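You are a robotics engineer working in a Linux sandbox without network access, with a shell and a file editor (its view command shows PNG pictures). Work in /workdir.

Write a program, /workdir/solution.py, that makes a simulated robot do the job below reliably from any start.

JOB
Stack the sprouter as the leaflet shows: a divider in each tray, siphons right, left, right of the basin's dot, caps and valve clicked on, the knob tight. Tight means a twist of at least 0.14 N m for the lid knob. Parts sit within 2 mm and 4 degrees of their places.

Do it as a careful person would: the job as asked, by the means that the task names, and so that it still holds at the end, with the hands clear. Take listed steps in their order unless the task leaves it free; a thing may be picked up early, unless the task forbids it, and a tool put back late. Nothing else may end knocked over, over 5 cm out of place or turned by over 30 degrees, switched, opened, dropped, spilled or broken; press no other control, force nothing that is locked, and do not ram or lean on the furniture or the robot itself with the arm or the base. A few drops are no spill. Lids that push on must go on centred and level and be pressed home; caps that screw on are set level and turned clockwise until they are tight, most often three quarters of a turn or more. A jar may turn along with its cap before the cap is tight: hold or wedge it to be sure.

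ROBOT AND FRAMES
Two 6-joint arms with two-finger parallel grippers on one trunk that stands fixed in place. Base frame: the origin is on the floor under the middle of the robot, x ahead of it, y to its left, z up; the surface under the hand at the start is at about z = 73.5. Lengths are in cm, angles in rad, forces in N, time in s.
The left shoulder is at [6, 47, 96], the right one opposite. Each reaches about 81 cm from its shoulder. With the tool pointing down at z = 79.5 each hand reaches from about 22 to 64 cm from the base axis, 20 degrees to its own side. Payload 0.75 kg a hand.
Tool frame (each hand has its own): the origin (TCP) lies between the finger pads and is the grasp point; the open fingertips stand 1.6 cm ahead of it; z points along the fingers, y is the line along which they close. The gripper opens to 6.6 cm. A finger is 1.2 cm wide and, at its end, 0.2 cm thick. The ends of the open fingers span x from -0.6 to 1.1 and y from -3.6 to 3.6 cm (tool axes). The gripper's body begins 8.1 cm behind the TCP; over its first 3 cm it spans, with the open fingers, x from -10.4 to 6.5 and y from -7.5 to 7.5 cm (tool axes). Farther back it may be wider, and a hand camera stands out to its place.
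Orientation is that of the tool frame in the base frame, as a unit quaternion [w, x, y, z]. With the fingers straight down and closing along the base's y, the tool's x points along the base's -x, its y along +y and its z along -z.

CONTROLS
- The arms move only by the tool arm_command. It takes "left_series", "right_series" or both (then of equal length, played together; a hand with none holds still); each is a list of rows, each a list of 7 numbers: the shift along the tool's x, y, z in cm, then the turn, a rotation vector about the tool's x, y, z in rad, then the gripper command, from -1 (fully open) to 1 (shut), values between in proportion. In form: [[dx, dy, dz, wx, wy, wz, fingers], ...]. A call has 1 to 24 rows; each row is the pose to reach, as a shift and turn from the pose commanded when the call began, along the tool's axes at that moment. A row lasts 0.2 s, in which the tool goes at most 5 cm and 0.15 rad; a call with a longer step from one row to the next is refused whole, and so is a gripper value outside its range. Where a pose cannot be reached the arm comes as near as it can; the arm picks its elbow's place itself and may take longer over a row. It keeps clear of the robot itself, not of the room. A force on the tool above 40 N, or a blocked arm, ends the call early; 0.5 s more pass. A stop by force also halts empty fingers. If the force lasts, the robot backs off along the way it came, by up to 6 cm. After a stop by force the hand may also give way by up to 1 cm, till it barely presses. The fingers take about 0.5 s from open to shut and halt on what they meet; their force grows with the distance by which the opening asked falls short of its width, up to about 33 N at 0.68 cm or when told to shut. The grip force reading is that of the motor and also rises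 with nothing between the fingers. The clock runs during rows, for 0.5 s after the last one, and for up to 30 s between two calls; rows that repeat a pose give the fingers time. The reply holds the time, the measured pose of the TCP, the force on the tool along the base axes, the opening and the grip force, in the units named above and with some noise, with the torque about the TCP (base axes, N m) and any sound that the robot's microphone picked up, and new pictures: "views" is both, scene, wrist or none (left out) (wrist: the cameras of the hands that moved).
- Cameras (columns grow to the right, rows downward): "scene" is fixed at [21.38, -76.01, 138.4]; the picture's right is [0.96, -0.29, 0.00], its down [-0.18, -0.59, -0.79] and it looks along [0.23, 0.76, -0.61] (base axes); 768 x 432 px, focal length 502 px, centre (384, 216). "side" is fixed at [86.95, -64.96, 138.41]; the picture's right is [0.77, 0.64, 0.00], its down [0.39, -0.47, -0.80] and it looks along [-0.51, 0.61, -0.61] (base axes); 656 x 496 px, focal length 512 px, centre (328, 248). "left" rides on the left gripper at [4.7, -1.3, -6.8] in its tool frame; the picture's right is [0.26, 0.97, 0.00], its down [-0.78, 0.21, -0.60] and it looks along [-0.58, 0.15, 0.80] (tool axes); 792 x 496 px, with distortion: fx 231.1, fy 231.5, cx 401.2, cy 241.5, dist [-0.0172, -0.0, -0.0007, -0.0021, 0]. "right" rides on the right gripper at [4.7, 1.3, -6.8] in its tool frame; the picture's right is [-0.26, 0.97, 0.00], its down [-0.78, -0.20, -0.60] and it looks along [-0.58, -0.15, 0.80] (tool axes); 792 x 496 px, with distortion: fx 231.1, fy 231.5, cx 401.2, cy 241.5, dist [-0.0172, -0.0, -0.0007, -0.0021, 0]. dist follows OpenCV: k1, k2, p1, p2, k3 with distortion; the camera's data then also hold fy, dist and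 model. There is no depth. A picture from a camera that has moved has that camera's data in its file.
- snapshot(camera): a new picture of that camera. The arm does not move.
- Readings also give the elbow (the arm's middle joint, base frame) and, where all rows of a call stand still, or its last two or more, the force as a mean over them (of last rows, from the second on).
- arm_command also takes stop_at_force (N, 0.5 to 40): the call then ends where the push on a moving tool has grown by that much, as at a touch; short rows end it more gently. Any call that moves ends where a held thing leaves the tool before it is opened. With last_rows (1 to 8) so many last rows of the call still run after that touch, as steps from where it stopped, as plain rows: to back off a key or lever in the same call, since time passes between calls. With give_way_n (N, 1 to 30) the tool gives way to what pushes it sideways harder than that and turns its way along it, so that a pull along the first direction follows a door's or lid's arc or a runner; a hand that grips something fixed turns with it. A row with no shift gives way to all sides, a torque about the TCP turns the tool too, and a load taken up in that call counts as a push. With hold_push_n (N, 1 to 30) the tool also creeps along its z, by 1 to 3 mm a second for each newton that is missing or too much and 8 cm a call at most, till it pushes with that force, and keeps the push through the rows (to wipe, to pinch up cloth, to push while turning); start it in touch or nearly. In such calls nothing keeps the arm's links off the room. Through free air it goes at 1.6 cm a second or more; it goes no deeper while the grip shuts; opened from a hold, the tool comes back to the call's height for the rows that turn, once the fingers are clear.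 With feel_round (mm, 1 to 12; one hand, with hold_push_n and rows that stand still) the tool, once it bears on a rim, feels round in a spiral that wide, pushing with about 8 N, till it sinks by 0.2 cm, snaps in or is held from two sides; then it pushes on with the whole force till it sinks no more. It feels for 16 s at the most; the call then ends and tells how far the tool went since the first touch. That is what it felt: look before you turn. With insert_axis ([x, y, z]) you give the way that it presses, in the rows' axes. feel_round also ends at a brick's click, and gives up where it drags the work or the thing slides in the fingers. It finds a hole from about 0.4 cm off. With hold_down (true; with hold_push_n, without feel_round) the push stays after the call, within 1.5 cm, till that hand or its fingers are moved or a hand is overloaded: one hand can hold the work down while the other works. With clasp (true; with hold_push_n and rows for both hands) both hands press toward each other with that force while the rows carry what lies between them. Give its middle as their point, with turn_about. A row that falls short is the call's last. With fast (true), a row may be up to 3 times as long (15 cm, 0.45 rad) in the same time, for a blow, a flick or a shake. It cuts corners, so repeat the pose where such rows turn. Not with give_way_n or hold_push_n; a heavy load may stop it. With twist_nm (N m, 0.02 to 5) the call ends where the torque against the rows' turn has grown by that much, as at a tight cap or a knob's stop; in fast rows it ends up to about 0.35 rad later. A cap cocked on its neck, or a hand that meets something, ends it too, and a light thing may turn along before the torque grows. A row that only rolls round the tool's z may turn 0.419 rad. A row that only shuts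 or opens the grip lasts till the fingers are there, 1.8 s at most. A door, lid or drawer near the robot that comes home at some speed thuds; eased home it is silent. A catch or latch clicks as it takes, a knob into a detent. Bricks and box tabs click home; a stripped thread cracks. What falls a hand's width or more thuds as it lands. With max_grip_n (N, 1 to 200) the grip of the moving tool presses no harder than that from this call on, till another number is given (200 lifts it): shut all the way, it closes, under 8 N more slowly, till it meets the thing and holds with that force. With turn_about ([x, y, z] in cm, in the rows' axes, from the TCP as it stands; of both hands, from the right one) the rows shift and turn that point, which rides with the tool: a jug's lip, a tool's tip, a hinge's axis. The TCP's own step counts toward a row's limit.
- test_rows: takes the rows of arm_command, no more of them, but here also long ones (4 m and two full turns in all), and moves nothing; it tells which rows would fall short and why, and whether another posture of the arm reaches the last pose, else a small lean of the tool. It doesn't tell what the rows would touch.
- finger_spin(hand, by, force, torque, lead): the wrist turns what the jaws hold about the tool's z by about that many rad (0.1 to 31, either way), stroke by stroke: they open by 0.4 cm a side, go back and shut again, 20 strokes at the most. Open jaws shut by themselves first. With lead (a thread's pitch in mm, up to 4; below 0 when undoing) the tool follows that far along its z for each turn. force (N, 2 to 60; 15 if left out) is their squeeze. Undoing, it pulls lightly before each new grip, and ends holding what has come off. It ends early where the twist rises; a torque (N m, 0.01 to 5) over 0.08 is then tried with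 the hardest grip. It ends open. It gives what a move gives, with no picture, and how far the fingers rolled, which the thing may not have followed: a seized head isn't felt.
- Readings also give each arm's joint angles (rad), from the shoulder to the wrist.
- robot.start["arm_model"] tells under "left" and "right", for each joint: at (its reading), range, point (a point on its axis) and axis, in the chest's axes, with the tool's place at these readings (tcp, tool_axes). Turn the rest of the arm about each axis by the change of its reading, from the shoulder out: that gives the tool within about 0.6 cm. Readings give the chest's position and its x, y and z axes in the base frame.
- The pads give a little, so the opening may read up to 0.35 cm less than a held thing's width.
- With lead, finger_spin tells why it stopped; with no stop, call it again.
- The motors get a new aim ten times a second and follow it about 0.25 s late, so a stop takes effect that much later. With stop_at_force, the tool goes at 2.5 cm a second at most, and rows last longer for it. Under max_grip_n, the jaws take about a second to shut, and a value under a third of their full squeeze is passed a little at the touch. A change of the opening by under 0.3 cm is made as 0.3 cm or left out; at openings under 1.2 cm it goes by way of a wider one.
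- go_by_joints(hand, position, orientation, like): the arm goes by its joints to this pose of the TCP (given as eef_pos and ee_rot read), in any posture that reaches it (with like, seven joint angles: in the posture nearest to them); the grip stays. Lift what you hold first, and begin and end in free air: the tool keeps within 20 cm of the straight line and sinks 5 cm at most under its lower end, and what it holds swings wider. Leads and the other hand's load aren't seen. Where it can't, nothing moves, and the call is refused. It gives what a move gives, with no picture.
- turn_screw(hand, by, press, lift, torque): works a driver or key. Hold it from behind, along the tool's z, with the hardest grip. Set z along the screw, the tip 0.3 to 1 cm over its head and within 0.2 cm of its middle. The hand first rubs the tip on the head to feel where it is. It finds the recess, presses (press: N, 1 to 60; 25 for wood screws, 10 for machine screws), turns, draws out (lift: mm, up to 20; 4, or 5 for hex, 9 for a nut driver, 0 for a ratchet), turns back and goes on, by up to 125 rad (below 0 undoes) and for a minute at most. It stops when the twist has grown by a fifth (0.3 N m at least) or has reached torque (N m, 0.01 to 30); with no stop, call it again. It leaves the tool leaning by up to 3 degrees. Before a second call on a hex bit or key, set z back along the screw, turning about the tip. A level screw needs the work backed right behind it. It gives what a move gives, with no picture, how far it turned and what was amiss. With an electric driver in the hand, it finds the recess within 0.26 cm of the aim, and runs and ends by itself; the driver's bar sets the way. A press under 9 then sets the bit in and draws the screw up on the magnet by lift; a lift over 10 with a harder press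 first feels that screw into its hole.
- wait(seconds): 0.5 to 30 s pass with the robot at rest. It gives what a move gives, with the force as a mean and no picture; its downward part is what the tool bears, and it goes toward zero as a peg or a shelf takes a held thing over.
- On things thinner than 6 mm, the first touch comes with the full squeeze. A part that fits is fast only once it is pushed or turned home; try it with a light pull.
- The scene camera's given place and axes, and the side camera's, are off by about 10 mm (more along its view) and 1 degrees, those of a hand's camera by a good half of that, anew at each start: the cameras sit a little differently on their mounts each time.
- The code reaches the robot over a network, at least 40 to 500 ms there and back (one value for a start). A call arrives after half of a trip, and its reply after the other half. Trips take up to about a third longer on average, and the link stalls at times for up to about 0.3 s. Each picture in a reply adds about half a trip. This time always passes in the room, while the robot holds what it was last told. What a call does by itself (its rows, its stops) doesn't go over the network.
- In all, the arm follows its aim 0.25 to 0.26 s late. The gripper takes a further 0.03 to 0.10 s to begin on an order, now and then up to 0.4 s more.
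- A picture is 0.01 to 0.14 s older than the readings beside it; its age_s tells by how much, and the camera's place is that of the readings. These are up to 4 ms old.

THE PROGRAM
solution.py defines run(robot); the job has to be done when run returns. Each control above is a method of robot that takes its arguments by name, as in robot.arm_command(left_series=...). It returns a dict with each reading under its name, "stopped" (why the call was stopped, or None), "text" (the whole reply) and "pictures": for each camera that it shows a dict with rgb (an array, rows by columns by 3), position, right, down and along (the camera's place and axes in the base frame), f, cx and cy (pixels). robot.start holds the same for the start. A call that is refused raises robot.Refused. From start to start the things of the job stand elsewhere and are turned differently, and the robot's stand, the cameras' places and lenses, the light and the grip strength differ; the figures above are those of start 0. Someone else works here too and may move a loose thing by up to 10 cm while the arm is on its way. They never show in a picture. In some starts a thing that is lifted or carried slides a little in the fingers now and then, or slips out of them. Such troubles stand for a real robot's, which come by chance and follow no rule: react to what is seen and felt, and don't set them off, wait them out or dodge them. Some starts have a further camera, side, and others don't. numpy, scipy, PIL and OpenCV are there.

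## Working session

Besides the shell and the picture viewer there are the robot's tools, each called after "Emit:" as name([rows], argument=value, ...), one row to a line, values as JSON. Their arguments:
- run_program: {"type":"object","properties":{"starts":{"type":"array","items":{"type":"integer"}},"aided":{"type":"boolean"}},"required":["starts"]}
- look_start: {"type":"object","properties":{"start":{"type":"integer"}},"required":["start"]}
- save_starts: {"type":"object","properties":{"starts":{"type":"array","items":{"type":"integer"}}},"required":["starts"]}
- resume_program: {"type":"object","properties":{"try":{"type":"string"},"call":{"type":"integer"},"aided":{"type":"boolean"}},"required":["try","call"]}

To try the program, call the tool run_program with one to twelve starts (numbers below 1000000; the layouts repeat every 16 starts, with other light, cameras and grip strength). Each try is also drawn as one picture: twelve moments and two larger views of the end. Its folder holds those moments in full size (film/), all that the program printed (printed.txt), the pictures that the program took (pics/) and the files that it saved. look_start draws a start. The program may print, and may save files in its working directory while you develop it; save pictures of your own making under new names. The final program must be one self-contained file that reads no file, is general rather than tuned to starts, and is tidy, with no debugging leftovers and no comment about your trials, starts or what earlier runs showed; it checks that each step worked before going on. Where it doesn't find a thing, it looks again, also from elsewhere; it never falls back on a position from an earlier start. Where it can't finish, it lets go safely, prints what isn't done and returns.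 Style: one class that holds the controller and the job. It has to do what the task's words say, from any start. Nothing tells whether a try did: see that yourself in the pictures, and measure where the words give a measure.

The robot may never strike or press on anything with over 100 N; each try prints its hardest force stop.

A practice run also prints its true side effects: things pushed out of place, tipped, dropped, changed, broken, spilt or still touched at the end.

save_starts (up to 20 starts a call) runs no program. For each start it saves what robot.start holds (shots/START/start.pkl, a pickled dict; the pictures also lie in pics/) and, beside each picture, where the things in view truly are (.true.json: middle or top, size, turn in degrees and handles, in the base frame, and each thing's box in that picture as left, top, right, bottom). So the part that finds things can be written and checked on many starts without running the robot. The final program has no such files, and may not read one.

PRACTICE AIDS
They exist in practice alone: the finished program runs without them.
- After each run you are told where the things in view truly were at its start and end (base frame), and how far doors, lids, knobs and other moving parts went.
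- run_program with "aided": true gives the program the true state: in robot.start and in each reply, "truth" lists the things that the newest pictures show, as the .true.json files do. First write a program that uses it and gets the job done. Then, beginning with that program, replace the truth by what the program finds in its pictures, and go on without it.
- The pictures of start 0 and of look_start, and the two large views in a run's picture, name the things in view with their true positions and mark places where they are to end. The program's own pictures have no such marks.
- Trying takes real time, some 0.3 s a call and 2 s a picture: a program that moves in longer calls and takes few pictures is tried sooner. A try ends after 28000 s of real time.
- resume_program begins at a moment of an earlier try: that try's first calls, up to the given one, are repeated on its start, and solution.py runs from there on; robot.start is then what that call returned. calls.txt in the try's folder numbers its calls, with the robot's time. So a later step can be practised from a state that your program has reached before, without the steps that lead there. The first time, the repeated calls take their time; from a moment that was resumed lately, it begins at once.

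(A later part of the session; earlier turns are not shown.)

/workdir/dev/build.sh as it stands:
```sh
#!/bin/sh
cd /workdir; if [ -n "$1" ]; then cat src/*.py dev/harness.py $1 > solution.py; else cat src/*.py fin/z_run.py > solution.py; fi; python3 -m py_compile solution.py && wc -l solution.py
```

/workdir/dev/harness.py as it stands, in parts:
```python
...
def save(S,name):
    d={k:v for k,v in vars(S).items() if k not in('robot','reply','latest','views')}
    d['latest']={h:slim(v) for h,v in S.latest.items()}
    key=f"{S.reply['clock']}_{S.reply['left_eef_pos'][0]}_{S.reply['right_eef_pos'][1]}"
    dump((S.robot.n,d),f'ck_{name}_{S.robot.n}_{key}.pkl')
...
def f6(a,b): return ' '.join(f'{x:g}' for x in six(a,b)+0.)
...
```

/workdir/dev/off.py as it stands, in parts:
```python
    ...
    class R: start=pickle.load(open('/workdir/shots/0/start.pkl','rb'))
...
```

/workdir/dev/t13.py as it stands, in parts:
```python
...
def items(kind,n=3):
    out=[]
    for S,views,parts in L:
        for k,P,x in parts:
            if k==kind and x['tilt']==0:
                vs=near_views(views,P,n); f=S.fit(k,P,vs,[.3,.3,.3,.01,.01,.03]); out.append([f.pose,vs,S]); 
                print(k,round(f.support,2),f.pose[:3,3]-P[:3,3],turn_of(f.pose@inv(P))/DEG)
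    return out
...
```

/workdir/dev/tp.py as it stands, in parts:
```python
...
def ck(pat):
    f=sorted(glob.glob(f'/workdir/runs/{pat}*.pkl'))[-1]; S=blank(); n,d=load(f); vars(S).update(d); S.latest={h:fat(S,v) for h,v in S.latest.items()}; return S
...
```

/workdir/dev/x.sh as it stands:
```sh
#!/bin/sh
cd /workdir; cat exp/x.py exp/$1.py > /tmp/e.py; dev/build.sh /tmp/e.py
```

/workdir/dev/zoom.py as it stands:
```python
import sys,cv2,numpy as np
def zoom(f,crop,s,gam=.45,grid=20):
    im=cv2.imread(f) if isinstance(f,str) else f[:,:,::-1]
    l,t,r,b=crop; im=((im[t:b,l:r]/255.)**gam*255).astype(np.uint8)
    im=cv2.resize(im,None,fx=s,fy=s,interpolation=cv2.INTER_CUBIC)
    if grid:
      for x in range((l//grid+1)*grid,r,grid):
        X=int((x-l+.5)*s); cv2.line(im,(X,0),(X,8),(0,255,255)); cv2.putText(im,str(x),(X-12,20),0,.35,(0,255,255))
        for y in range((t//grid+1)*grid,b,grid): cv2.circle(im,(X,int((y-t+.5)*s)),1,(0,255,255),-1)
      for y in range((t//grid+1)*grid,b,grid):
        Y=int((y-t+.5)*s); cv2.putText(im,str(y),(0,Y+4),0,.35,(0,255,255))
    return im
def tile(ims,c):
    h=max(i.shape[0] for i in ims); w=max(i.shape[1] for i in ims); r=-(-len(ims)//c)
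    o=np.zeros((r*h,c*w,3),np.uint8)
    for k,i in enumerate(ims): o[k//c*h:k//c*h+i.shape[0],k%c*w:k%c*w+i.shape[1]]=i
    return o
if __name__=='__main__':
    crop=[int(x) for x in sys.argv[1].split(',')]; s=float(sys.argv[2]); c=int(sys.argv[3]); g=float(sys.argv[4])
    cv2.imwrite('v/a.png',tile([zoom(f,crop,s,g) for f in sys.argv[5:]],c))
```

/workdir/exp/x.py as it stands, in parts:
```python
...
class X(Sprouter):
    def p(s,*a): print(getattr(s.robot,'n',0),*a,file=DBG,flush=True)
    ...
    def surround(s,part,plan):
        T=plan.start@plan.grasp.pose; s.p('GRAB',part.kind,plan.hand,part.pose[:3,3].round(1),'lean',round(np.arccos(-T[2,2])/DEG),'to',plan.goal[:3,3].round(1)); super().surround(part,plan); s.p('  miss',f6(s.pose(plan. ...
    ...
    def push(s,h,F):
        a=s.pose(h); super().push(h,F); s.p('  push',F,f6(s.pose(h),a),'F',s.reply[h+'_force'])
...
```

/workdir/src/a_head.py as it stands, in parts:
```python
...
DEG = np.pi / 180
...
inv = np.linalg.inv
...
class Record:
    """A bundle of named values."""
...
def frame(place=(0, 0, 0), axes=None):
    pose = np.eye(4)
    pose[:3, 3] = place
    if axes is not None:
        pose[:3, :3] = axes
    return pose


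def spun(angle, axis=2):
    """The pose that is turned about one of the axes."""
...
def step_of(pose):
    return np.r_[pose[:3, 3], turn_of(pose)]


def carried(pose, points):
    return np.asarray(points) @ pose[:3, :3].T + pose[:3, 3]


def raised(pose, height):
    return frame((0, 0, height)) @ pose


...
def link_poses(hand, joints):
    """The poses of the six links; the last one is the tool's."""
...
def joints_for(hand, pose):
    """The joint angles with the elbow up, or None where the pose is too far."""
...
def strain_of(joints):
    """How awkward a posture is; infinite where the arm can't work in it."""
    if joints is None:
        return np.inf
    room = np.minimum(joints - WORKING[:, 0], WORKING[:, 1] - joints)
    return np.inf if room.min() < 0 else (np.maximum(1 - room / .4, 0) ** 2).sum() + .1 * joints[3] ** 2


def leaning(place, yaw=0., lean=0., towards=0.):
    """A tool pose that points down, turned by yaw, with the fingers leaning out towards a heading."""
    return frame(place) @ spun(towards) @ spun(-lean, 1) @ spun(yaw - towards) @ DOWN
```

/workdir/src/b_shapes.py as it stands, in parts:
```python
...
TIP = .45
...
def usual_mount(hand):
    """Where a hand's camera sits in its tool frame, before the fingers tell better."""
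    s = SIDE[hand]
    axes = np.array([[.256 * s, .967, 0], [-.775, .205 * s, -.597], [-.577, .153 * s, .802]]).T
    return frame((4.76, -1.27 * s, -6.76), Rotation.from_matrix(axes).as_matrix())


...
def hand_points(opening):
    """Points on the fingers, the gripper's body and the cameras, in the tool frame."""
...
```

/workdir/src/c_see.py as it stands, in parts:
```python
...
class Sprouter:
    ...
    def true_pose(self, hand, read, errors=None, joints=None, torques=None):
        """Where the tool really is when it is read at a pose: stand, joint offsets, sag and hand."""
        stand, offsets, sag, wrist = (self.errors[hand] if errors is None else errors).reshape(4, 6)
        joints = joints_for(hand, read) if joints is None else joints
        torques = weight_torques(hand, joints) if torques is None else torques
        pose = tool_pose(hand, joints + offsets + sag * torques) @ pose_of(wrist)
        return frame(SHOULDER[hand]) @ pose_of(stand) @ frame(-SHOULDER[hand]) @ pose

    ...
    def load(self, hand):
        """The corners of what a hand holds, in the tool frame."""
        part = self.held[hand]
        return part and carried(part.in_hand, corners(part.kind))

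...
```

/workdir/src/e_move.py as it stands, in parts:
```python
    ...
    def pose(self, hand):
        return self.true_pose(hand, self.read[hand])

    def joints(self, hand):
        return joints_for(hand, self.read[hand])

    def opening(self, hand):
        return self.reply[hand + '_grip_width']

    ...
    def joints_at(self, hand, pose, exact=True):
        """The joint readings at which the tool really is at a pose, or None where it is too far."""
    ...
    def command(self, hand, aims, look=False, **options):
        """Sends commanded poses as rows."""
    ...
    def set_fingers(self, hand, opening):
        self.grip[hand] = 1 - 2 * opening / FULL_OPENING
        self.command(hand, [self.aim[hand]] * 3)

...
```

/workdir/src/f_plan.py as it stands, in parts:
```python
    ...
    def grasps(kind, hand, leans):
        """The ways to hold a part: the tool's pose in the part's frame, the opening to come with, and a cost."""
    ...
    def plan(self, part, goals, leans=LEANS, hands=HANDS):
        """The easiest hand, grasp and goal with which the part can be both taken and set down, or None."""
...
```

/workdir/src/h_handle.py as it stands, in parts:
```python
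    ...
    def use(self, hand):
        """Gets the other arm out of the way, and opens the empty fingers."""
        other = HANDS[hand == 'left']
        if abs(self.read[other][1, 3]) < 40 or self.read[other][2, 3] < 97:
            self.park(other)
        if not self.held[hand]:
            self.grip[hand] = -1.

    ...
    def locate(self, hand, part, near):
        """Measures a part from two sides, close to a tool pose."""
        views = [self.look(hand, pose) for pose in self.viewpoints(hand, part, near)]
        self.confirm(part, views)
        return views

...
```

View /workdir/runs/015_start9/film.png

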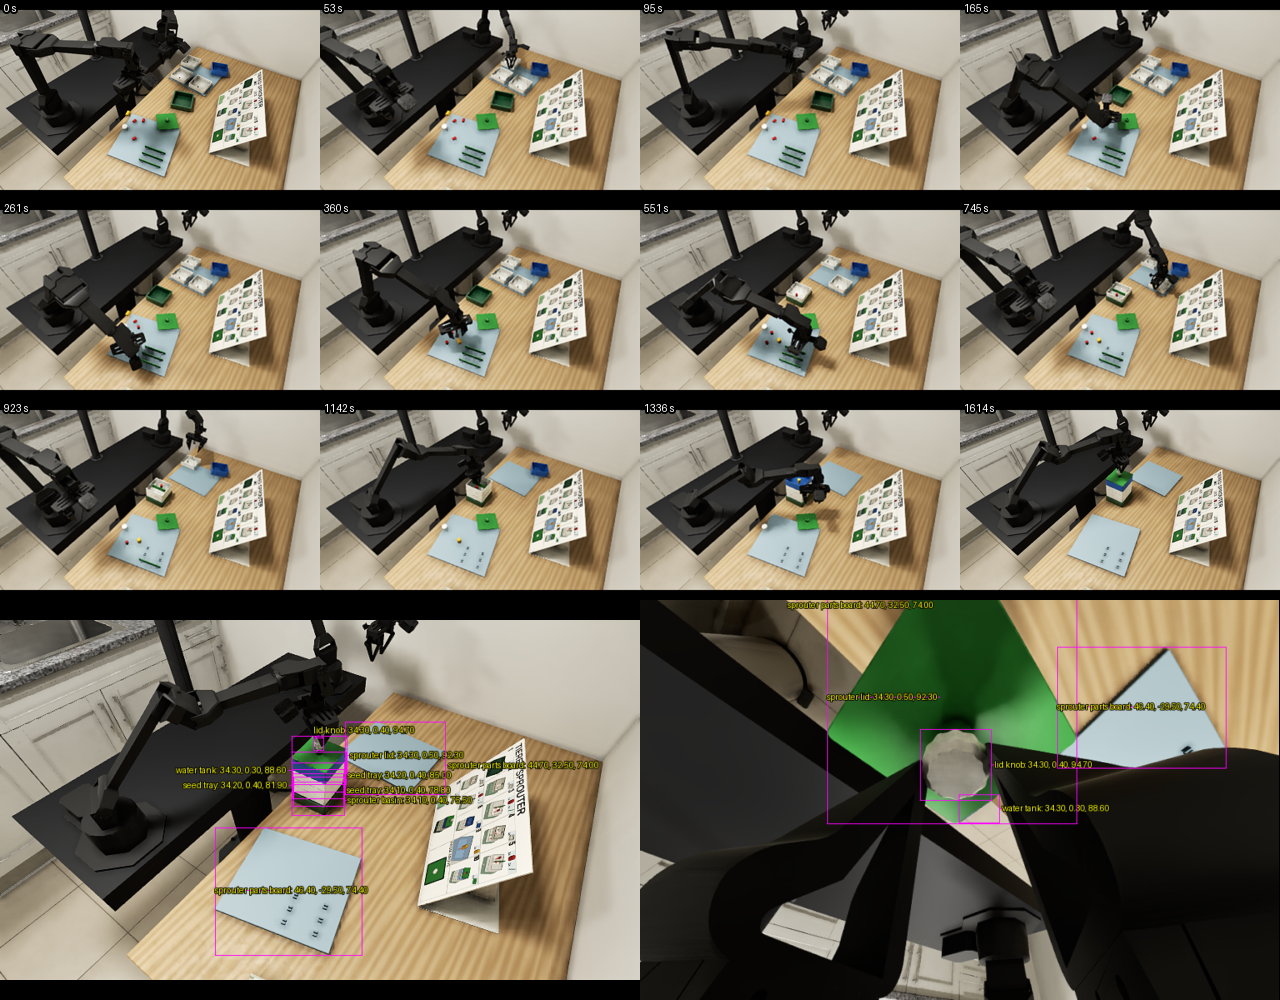

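```bash
cd /workdir && export OMP_NUM_THREADS=1 OPENBLAS_NUM_THREADS=1; cat dev/sv.py dev/tp.py dev/ed.py dev/full.py dev/lg.py; ls runs/015_start13/pics | tail -5; ls runs/015_start0/pics | tail -5
```

```text
exec(open('/workdir/dev/off.py').read())
exec(open("/workdir/dev/harness.py").read())
def views_of(d):
    S=blank(); log,S.mount,S.errors,S.gains=load(d+"/log.pkl"); out=[]
    for v in load(d+"/views.pkl"):
        v.rgb=cv2.imdecode(v.rgb,1); S.place_view(v); out.append(v)
    return S,out,log
if __name__=='__main__':
    S,V,log=views_of(sys.argv[1]); sel=[int(x) for x in sys.argv[2].split(',')] if len(sys.argv)>2 and sys.argv[2] else [v.n for v in V]; ims=[]; px=int(sys.argv[3]) if len(sys.argv)>3 else 135
    for v in V:
        if v.n in sel:
            it=getattr(v,'items',[])
            if it:
                u=pixels(v.lens,carried(inv(v.camera)@it[0][1],corners(it[0][0]))); u=np.clip(u,0,[792,496]); c=(u.min(0)+u.max(0))/2; r=min(max((u.max(0)-u.min(0)).max()*.6,40),246); c=np.clip(c,r,[792-r,496-r])
                im=overlay(v,it,np.r_[c-r,c+r],px/r,True,.8).copy()
            else: im=overlay(v,[],(200,0,600,400),px/200,False,.8).copy()
            cv2.putText(im,str(v.n),(3,14),0,.5,(0,0,255),2); ims.append(im)
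    cv2.imwrite('/workdir/v/a.png',tile(ims,max(1,min(len(ims),700//px))))
exec(open('/workdir/dev/off.py').read()); exec(open('/workdir/dev/harness.py').read())
def ck(pat):
    f=sorted(glob.glob(f'/workdir/runs/{pat}*.pkl'))[-1]; S=blank(); n,d=load(f); vars(S).update(d); S.latest={h:fat(S,v) for h,v in S.latest.items()}; return S
if __name__=='__main__':
  for s in (0,1,2,9,13,15):
    S=ck(f'012_start{s}/ck_stock'); B=S.parts[0]; t=time.time()
    F=S.free_places('basin',[p for p in S.parts if p.kind in('basin','lid')],.8); G=min(F,key=lambda P:max(norm(P[:2,3]-SHOULDER[h][:2]) for h in HANDS))
    print(s,len(F),G[:3,3],heading(G[:3,0])/DEG,[round(norm(G[:2,3]-SHOULDER[h][:2])) for h in HANDS],round(time.time()-t,2),S.table, B.pose[:3,3],heading(B.pose[:3,0])/DEG)
def sub(f,a,b,cnt=1):
    f='/workdir/'+f; s=open(f).read(); assert a in s,(f,a[:60]); open(f,'w').write(s.replace(a,b,cnt))
def between(f,a,b,new):
    f='/workdir/'+f; s=open(f).read(); i=s.index(a); j=s.index(b,i) if b else len(s); open(f,'w').write(s[:i]+new+s[j:])
exec(open('/workdir/dev/sv.py').read().split("if __name__")[0])
S,V,log=views_of(sys.argv[1]); sel=[int(x) for x in sys.argv[2].split(',')]; sc=float(sys.argv[3]) if len(sys.argv)>3 else 1
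ims=[]
for v in V:
    if v.n in sel:
        im=overlay(v,getattr(v,'items',[]),None,sc,True,.8).copy(); cv2.putText(im,str(v.n),(3,14),0,.5,(0,0,255),2); ims.append(im)
cv2.imwrite('/workdir/v/a.png',tile(ims,int(sys.argv[4]) if len(sys.argv)>4 else 2))
import pickle,sys
log=pickle.load(open(sys.argv[1]+'/log.pkl','rb'))[0]; lo,hi=map(int,sys.argv[2:4]); h=sys.argv[4]
for n,k,a,o in log:
    if lo<=n<=hi:
        t=' | '.join(l for l in o['text'].split('\n') if l and not l.startswith(('left_','right_','chest','clock','left j','right j','stops so')))
        print(n,k[:4],o['clock'],o[h+'_eef_pos'],'F',o[h+'_force'],'M',o[h+'_moment'],'w',o[h+'_grip_width'],{x:y for x,y in a.items() if x not in('views','position','orientation','hand','insert_axis')} or '',t[:200])
114_right.png
115_right.json
115_right.png
116_right.json
116_right.png
642_right.png
644_right.json
644_right.png
645_right.json
645_right.png
```

View /workdir/start0/pics/000_side.png

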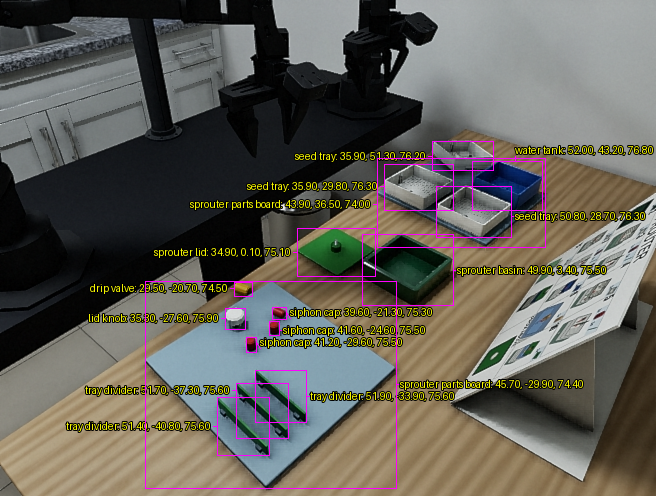

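```bash
cd /workdir && export OMP_NUM_THREADS=1 OPENBLAS_NUM_THREADS=1; ls runs/015_start9/pics | tail -2; ls -l --time-style=full-iso runs/015_start13/pics | tail -8; tail -3 runs/015_start9/calls.txt | cut -c1-200
python3 - <<'E'
import json,numpy as np
for cam,pts in (('side',[(422,100),(200,186),(0,268),(422,112),(0,290)]),):
    c=json.load(open(f'start0/pics/000_{cam}.json')); print(c)
    for u,v in pts:
        r=np.array(c['along'])+np.array(c['right'])*(u-c['cx'])/c['f']+np.array(c['down'])*(v-c['cy'])/c['f']; p=np.array(c['position'])
        print((u,v),[(p+r*(z-p[2])/r[2]).round(1) for z in (83.3,80)])
E
python3 dev/sv.py runs/015_start9 577,579,586,589,591,599,601,607,610,612 170
```

```text
680_right.json
680_right.png
-rw-r--r-- 1 agent agent    275 1970-01-01 00:00:00.000000000 +0000 106_right.json
-rw-r--r-- 1 agent agent 576426 1970-01-01 00:00:00.000000000 +0000 106_right.png
-rw-r--r-- 1 agent agent    276 1970-01-01 00:00:00.000000000 +0000 114_right.json
-rw-r--r-- 1 agent agent 593713 1970-01-01 00:00:00.000000000 +0000 114_right.png
-rw-r--r-- 1 agent agent    276 1970-01-01 00:00:00.000000000 +0000 115_right.json
-rw-r--r-- 1 agent agent 596526 1970-01-01 00:00:00.000000000 +0000 115_right.png
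-rw-r--r-- 1 agent agent    276 1970-01-01 00:00:00.000000000 +0000 116_right.json
-rw-r--r-- 1 agent agent 597340 1970-01-01 00:00:00.000000000 +0000 116_right.png
615 1574.1 s arm_command
616 1614.1 s finger_spin
617 1614.3 s snapshot
{'position': [86.95, -64.96, 138.41], 'right': [0.771, 0.6369, 0.0], 'down': [0.3861, -0.4673, -0.7953], 'along': [-0.5065, 0.6132, -0.6062], 'f': 512.3, 'cx': 328.0, 'cy': 248.0, 'age_s': 0.051}
(422, 100) [array([17.2, 61.7, 83.3]), array([13. , 69.3, 80. ])]
(200, 186) [array([ 6.3, -9.8, 83.3]), array([ 1.5, -6.5, 80. ])]
(0, 268) [array([  1.8, -48.8,  83.3]), array([ -3.3, -47.8,  80. ])]
(422, 112) [array([21.7, 54.2, 83.3]), array([17.8, 61.3, 80. ])]
(0, 290) [array([  7.5, -51.2,  83.3]), array([  2.7, -50.4,  80. ])]
```

View /workdir/v/a.png

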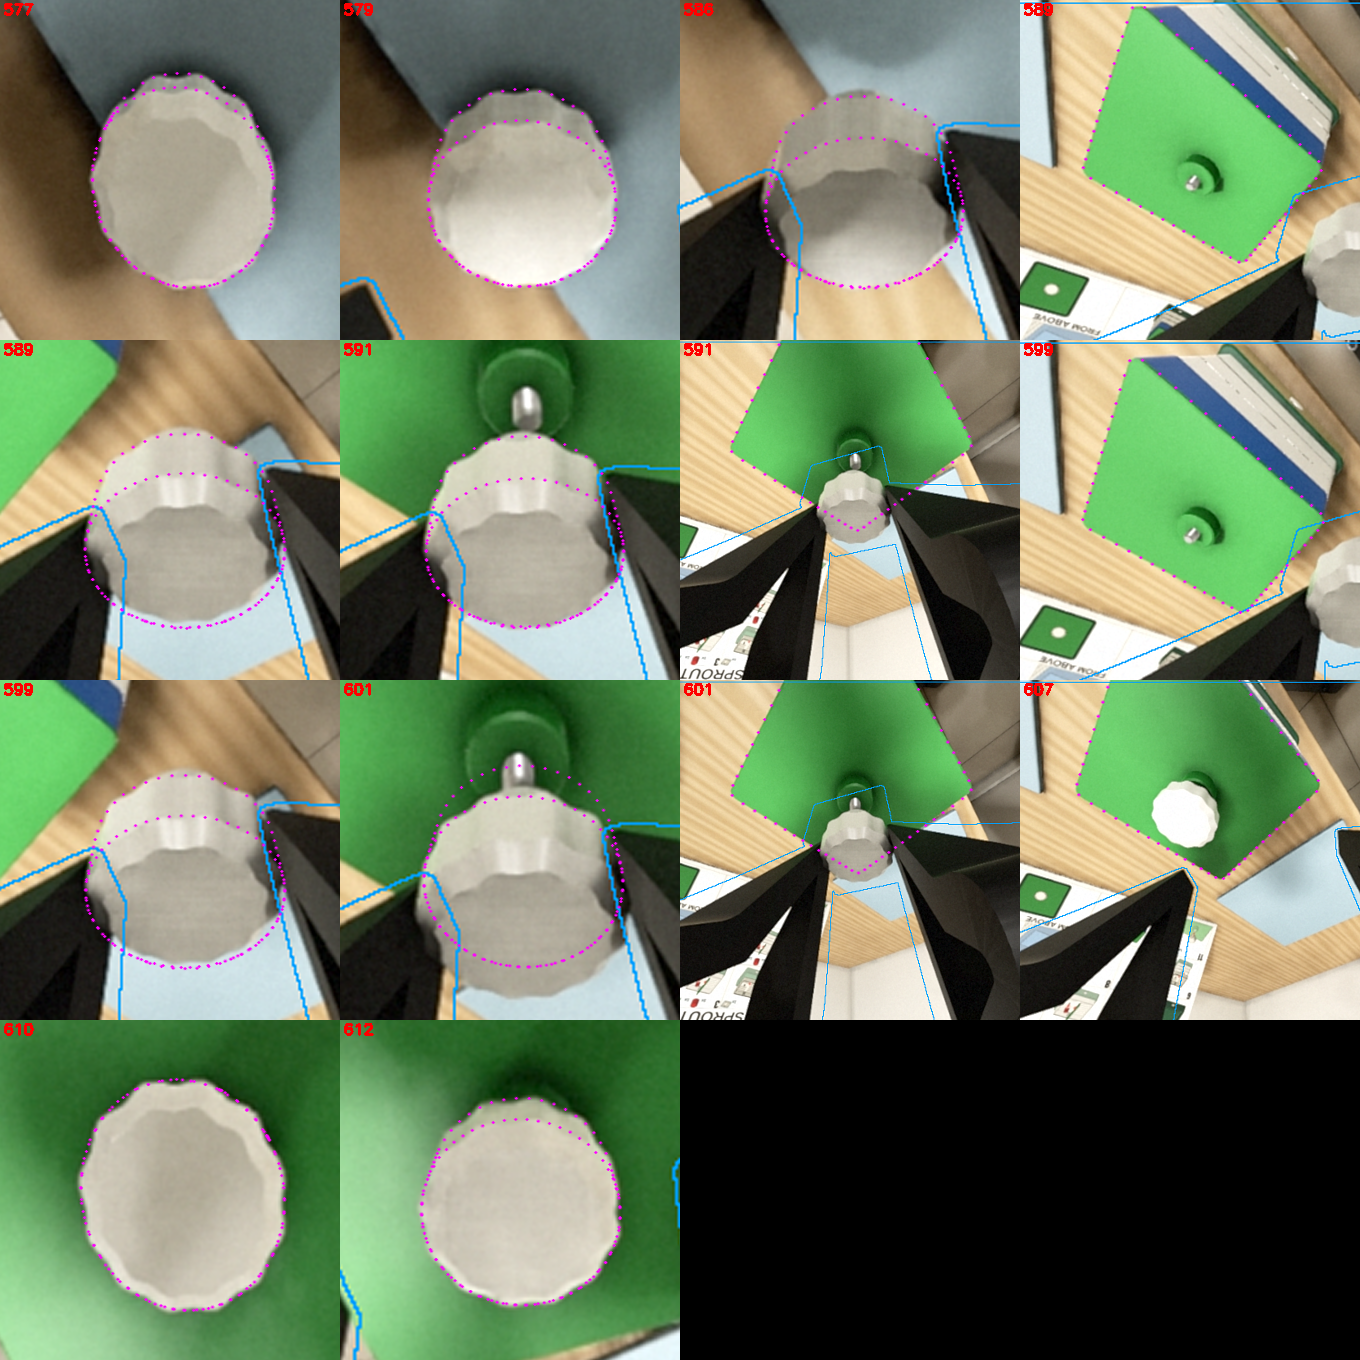

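```bash
cd /workdir && export OMP_NUM_THREADS=1 OPENBLAS_NUM_THREADS=1; cat dev/off.py; ls runs/015_start13/pics | grep png | tail -14 | tr '\n' ' '; cat > /tmp/t.py <<'E'
exec(open('/workdir/dev/tp.py').read().split("if __name__")[0])
import json
S=ck('015_start13/ck_basin')
for n in (104,106,114,115,116):
    try: c=json.load(open(f'/workdir/runs/015_start13/pics/{n}_right.json'))
    except: continue
    C=frame(c['position'],Rotation.from_matrix(np.array([c['right'],c['down'],c['along']]).T).as_matrix()); R=C@inv(usual_mount('right'))
    P=carried(R,hand_points(6.6)); low=P[P[:,2]<88]; L=link_poses('right',joints_for('right',R))
    print(n,R[:3,3],R[:3,2],R[:3,0],'minx',P[P[:,0].argmin()],'low',low[low[:,0].argmin()],'wrist',L[4][:3,3],joints_for('right',R), S.true_pose('right',R)[:3,3])
E
python3 /tmp/t.py
```

```text
import sys,glob,json,pickle,time; sys.path.insert(0,'/workdir/dev')
from zoom import tile,zoom
def src(*names):
    return ''.join(open(f).read() for f in sorted(glob.glob('/workdir/src/*.py')) if not names or f.split('/')[-1][0] in names)
exec(src())
np.set_printoptions(precision=2,suppress=True,linewidth=170)
def pic(f):
    d=json.load(open(f.replace('.png','.json'))); d['rgb']=cv2.imread(f)[:,:,::-1].copy(); return d
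def blank():
    class R: start=pickle.load(open('/workdir/shots/0/start.pkl','rb'))
    return Sprouter(R)
def load_run(s,run='007'):
    d=f'/workdir/runs/{run}_start{s}'; V,moves,tr=pickle.load(open(d+'/log.pkl','rb'))
    fs=[f for f in sorted(glob.glob(d+'/pics/*.png')) if '/000_' not in f]
    S=blank(); views=[]
    for (tag,h,read,w),f in zip(V,fs):
        assert h in f; v=S.make_view(h,pic(f),read,w); v.tag=tag; v.file=f; views.append(v)
    return S,views,tr
def overlay(v,items,crop=None,s=2,mask=True,gam=1):
    im=((v.rgb/255.)**gam*255).astype(np.uint8)
    if mask: im[(cv2.morphologyEx(v.clear,cv2.MORPH_GRADIENT,np.ones((2,2)))>0)]=(0,160,255)
    im=cv2.resize(im,None,fx=s,fy=s,interpolation=cv2.INTER_CUBIC)
    for kind,pose in items:
        for pts,sg in (KINDS[kind].edges if isinstance(kind,str) else [(kind,0)]):
            P=carried(inv(v.camera)@pose,pts)
            for u in pixels(v.lens,outline(P,60)[0] if sg else P):
                cv2.circle(im,(int(((u[0]+.5)*s-.5)*16),int(((u[1]+.5)*s-.5)*16)),14,(255,0,255) if sg>0 else (255,255,0),-1,cv2.LINE_AA,4)
    if crop is not None:
        c=[int(x*s) for x in crop]; im=im[max(0,c[1]):c[3],max(0,c[0]):c[2]]
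    return im[:,:,::-1]
NAME={'sprouter basin':'basin','seed tray':'tray','water tank':'tank','sprouter lid':'lid','tray divider':'divider','siphon cap':'cap','drip valve':'valve','lid knob':'knob'}
def shape_fit(S,kind,make,x0,items,spread,names=None,step=.04):
    """items: list of [pose, views]; maximise the summed merit over shape parameters"""
    from scipy.optimize import minimize
    def f(x,keep=False):
        KINDS[kind].edges=make(*x); t=0
        for it in items:
            r=it[2].fit(kind,it[0],it[1],spread,search=False); t+=r.support
            if keep: it[0]=r.pose
        return -t/len(items)
    x=np.array(x0,float); print(x,f(x,True))
    for k in range(2):
        r=minimize(f,x,method='Nelder-Mead',options=dict(initial_simplex=np.vstack([x,x+step*np.eye(len(x))]),maxfev=25*len(x),xatol=.005,fatol=.001)); x=r.x; print(np.round(x,3).tolist(),f(x,True))
    return x
def load_cal(s):
    S,views,tr=load_run(s); S.mount,S.errors,S.gains,P=pickle.load(open(f'/workdir/dev/cal{s}.pkl','rb'))
    for v in views: S.place_view(v)
    B=[x for x in tr if x['name']=='sprouter basin'][0]; dy=(heading(P[:3,0])-B['yaw']*DEG+np.pi/4)%(np.pi/2)-np.pi/4
    W=frame(P[:3,3])@spun(dy)@frame(-np.array(B['centre'])); S.table=P[2,3]-2; S.W=W; S.B=P
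    parts=[(NAME[x['name']],W@frame(x['centre'])@spun(x['yaw']*DEG),x) for x in tr if x['name'] in NAME]
    return S,[v for v in views if v.tag in('survey','cal')],parts
def near_views(views,pose,n=6,S=None):
    c=[]
    for v in views:
        p=carried(inv(v.camera),pose[:3,3]); u=pixels(v.lens,p)
        if p[2]>3 and 5<u[0]<787 and 5<u[1]<490 and v.clear[int(u[1]),int(u[0])]: c.append((norm(p)**2/(v.camera[2,3]-pose[2,3]),v))
    return [v for _,v in sorted(c,key=lambda x:x[0])[:n]]
def around(v,pose,r=60):
    c=np.clip(pixels(v.lens,carried(inv(v.camera),pose[:3,3])),r,[792-r,496-r]).astype(int); return np.r_[c-r,c+r]
080_right.png 081_right.png 083_right.png 085_right.png 091_right.png 092_right.png 099_right.png 102_right.png 103_right.png 104_right.png 106_right.png 114_right.png 115_right.png 116_right.png 104 [ 37.71 -19.28  82.67] [ 0.67 -0.   -0.75] [0.74 0.08 0.66] minx [ 19.18 -15.52  96.92] low [ 21.14 -17.66  85.95] wrist [ 24.4  -19.19  97.56] [ 0.99  0.36  2.17 -1.34  0.61 -1.09] [ 37.73 -19.79  82.58]
106 [ 35.44 -18.99  81.15] [ 0.67 -0.   -0.74] [0.74 0.08 0.67] minx [ 16.88 -15.31  95.41] low [ 18.86 -17.37  84.42] wrist [ 22.1  -18.98  96.03] [ 1.05  0.38  2.21 -1.39  0.63 -0.95] [ 35.46 -19.48  81.08]Traceback (most recent call last):
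  File "/tmp/t.py", line 9, in <module>
    print(n,R[:3,3],R[:3,2],R[:3,0],'minx',P[P[:,0].argmin()],'low',low[low[:,0].argmin()],'wrist',L[4][:3,3],joints_for('right',R), S.true_pose('right',R)[:3,3])
                                                                        ~~~~~~~~~~~~~~~^^
ValueError: attempt to get argmin of an empty sequence
```

```bash
cd /workdir && export OMP_NUM_THREADS=1 OPENBLAS_NUM_THREADS=1
cat > exp/e9.py <<'E'
def job(S):
    knob=S.stack[-1]; h='right'
    S.p('wrist errors',{k:v.reshape(4,6)[3].round(3) for k,v in S.errors.items()})
    # where does the robot keep off its platform?
    for place,yaw,lean,tw in (((42,-20,84),0,41,0),((42,-20,84),180,41,0),((42,-20,84),90,41,0),((36,-30,84),0,0,0),((36,-30,84),180,0,0),((36,-30,84),90,0,0)):
        T=leaning(place,yaw*DEG,lean*DEG,tw); q=joints_for(h,T)
        if strain_of(q)==np.inf: S.p('skip',place,yaw,lean); continue
        for dz in (0,-6):
            aims=[frame((-k,0,dz))@T for k in np.linspace(0,22,23)]
            rows=[[*step_of(inv(S.aim[h])@a).tolist(),-1] for a in [raised(T,20)]+aims]
            try: t=S.robot.test_rows(right_series=rows)['text']
            except Exception as e: t=repr(e)
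            S.p('TEST',place,yaw,lean,dz,t[:330].replace('\n',' | '))
    grasp=S.grasps('knob',h,(0,))[0]; grasp.pose=grasp.pose@frame((TIP,0,0))
    def over():
        q=S.joints_at(h,knob.pose@grasp.pose); q[5]=-2.4
        return Record(hand=h,grasp=grasp,start=S.true_pose(h,None,joints=q)@inv(grasp.pose),goal=knob.pose)
    S.use(h); S.locate(h,knob,over().start@grasp.pose); plan=over(); S.surround(knob,plan); S.set_fingers(h,0); S.push(h,8); save(S,'gripped')
    def show(tag):
        r=S.reply; S.p(tag,'q5',S.joints(h)[5].round(3),'lag',((S.joints(h)-joints_for(h,S.aim[h]))*1000).round(1),f6(S.pose(h),plan.start@grasp.pose),'F',r[h+'_force'],'M',r[h+'_moment'],'w',S.opening(h),[(t['name'][-4:],t['centre'],t['yaw']) for t in r.get('truth') or [] if t['name'] in('lid knob','sprouter lid','sprouter basin')])
    show('start')
    for stroke in range(2):
        while S.joints(h)[5]<2.6:
            a=S.aim[h]; S.command(h,[a@spun(.25*k/5) for k in (1,2,3,4,5,5)],look=True); show('roll')
            if abs(S.reply[h+'_moment'][2])>.9 or 'crack' in S.heard: return
        S.set_fingers(h,4.6); a=S.aim[h]; S.command(h,[a@spun(-.4*k) for k in range(1,13)]); S.set_fingers(h,0); show('again')
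E
dev/x.sh e9
```

```text
1655 solution.py
```

Emit:
resume_program(try="015_start9", call=607, aided=true)

```text
start 9: the program ran to its end; ended at 1627 s after 66 calls; force stops 0; side effects: spr knob is still touched; picture: runs/016_start9/film.png
truly, at the start (base frame, cm): sprouter basin middle [48.7, 5.0, 75.5], turned -72.0 degrees; seed tray middle [36.6, 25.8, 76.3], turned -95.0 degrees; tray divider middle [53.5, -31.4, 75.6], turned -76.0 degrees; seed tray middle [34.7, 43.7, 76.3], turned 179.0 degrees; tray divider middle [54.3, -34.8, 75.6], turned -76.0 degrees; seed tray middle [51.5, 24.6, 76.3], turned -95.0 degrees; tray divider middle [55.1, -38.2, 75.6], turned -76.0 degrees; water tank middle [56.3, 47.2, 76.6], turned 22.0 degrees; sprouter lid middle [48.8, -13.0, 75.9], turned 41.0 degrees; siphon cap middle [37.7, -20.5, 75.3], turned 6.0 degrees; siphon cap middle [33.7, -23.5, 75.3], turned 35.0 degrees; siphon cap middle [40.8, -32.1, 75.3], turned 53.0 degrees; drip valve middle [26.5, -21.4, 74.5], turned -162.0 degrees; lid knob middle [32.4, -30.1, 75.9], turned 77.0 degrees; sprouter parts board middle [46.3, -29.5, 74.4], turned -76.0 degrees; sprouter parts board middle [44.7, 32.5, 74.0], turned -95.0 degrees
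truly, at the end (base frame, cm): sprouter basin middle [34.1, 0.4, 75.5], turned -87.0 degrees; seed tray middle [34.1, 0.4, 78.8], turned -87.0 degrees; tray divider middle [34.1, 0.4, 78.7], turned 93.0 degrees; seed tray middle [34.1, 0.3, 85.0], turned -87.0 degrees; tray divider middle [34.1, 0.3, 81.8], turned 93.0 degrees; seed tray middle [34.1, 0.3, 81.9], turned 93.0 degrees; tray divider middle [34.1, 0.2, 84.9], turned -88.0 degrees; water tank middle [34.0, 0.2, 88.6], turned -87.0 degrees; sprouter lid middle [34.0, 0.1, 92.1], turned 3.0 degrees; siphon cap middle [34.2, -2.4, 78.6], turned 82.0 degrees; siphon cap middle [34.0, 3.1, 81.7], turned -115.0 degrees; siphon cap middle [34.2, -2.5, 84.8], turned -46.0 degrees; drip valve middle [34.0, 0.2, 88.3], turned -69.0 degrees; lid knob middle [34.0, 0.1, 94.4], turned 20.0 degrees; sprouter parts board middle [44.7, 32.5, 74.0], turned -95.0 degrees; sprouter parts board middle [46.4, -29.5, 74.4], turned -76.0 degrees
nearest checkpoint ['/workdir/runs/015_start9/ck_knob14_607_1527.1_28.32_3.55.pkl'] 1527.1
```

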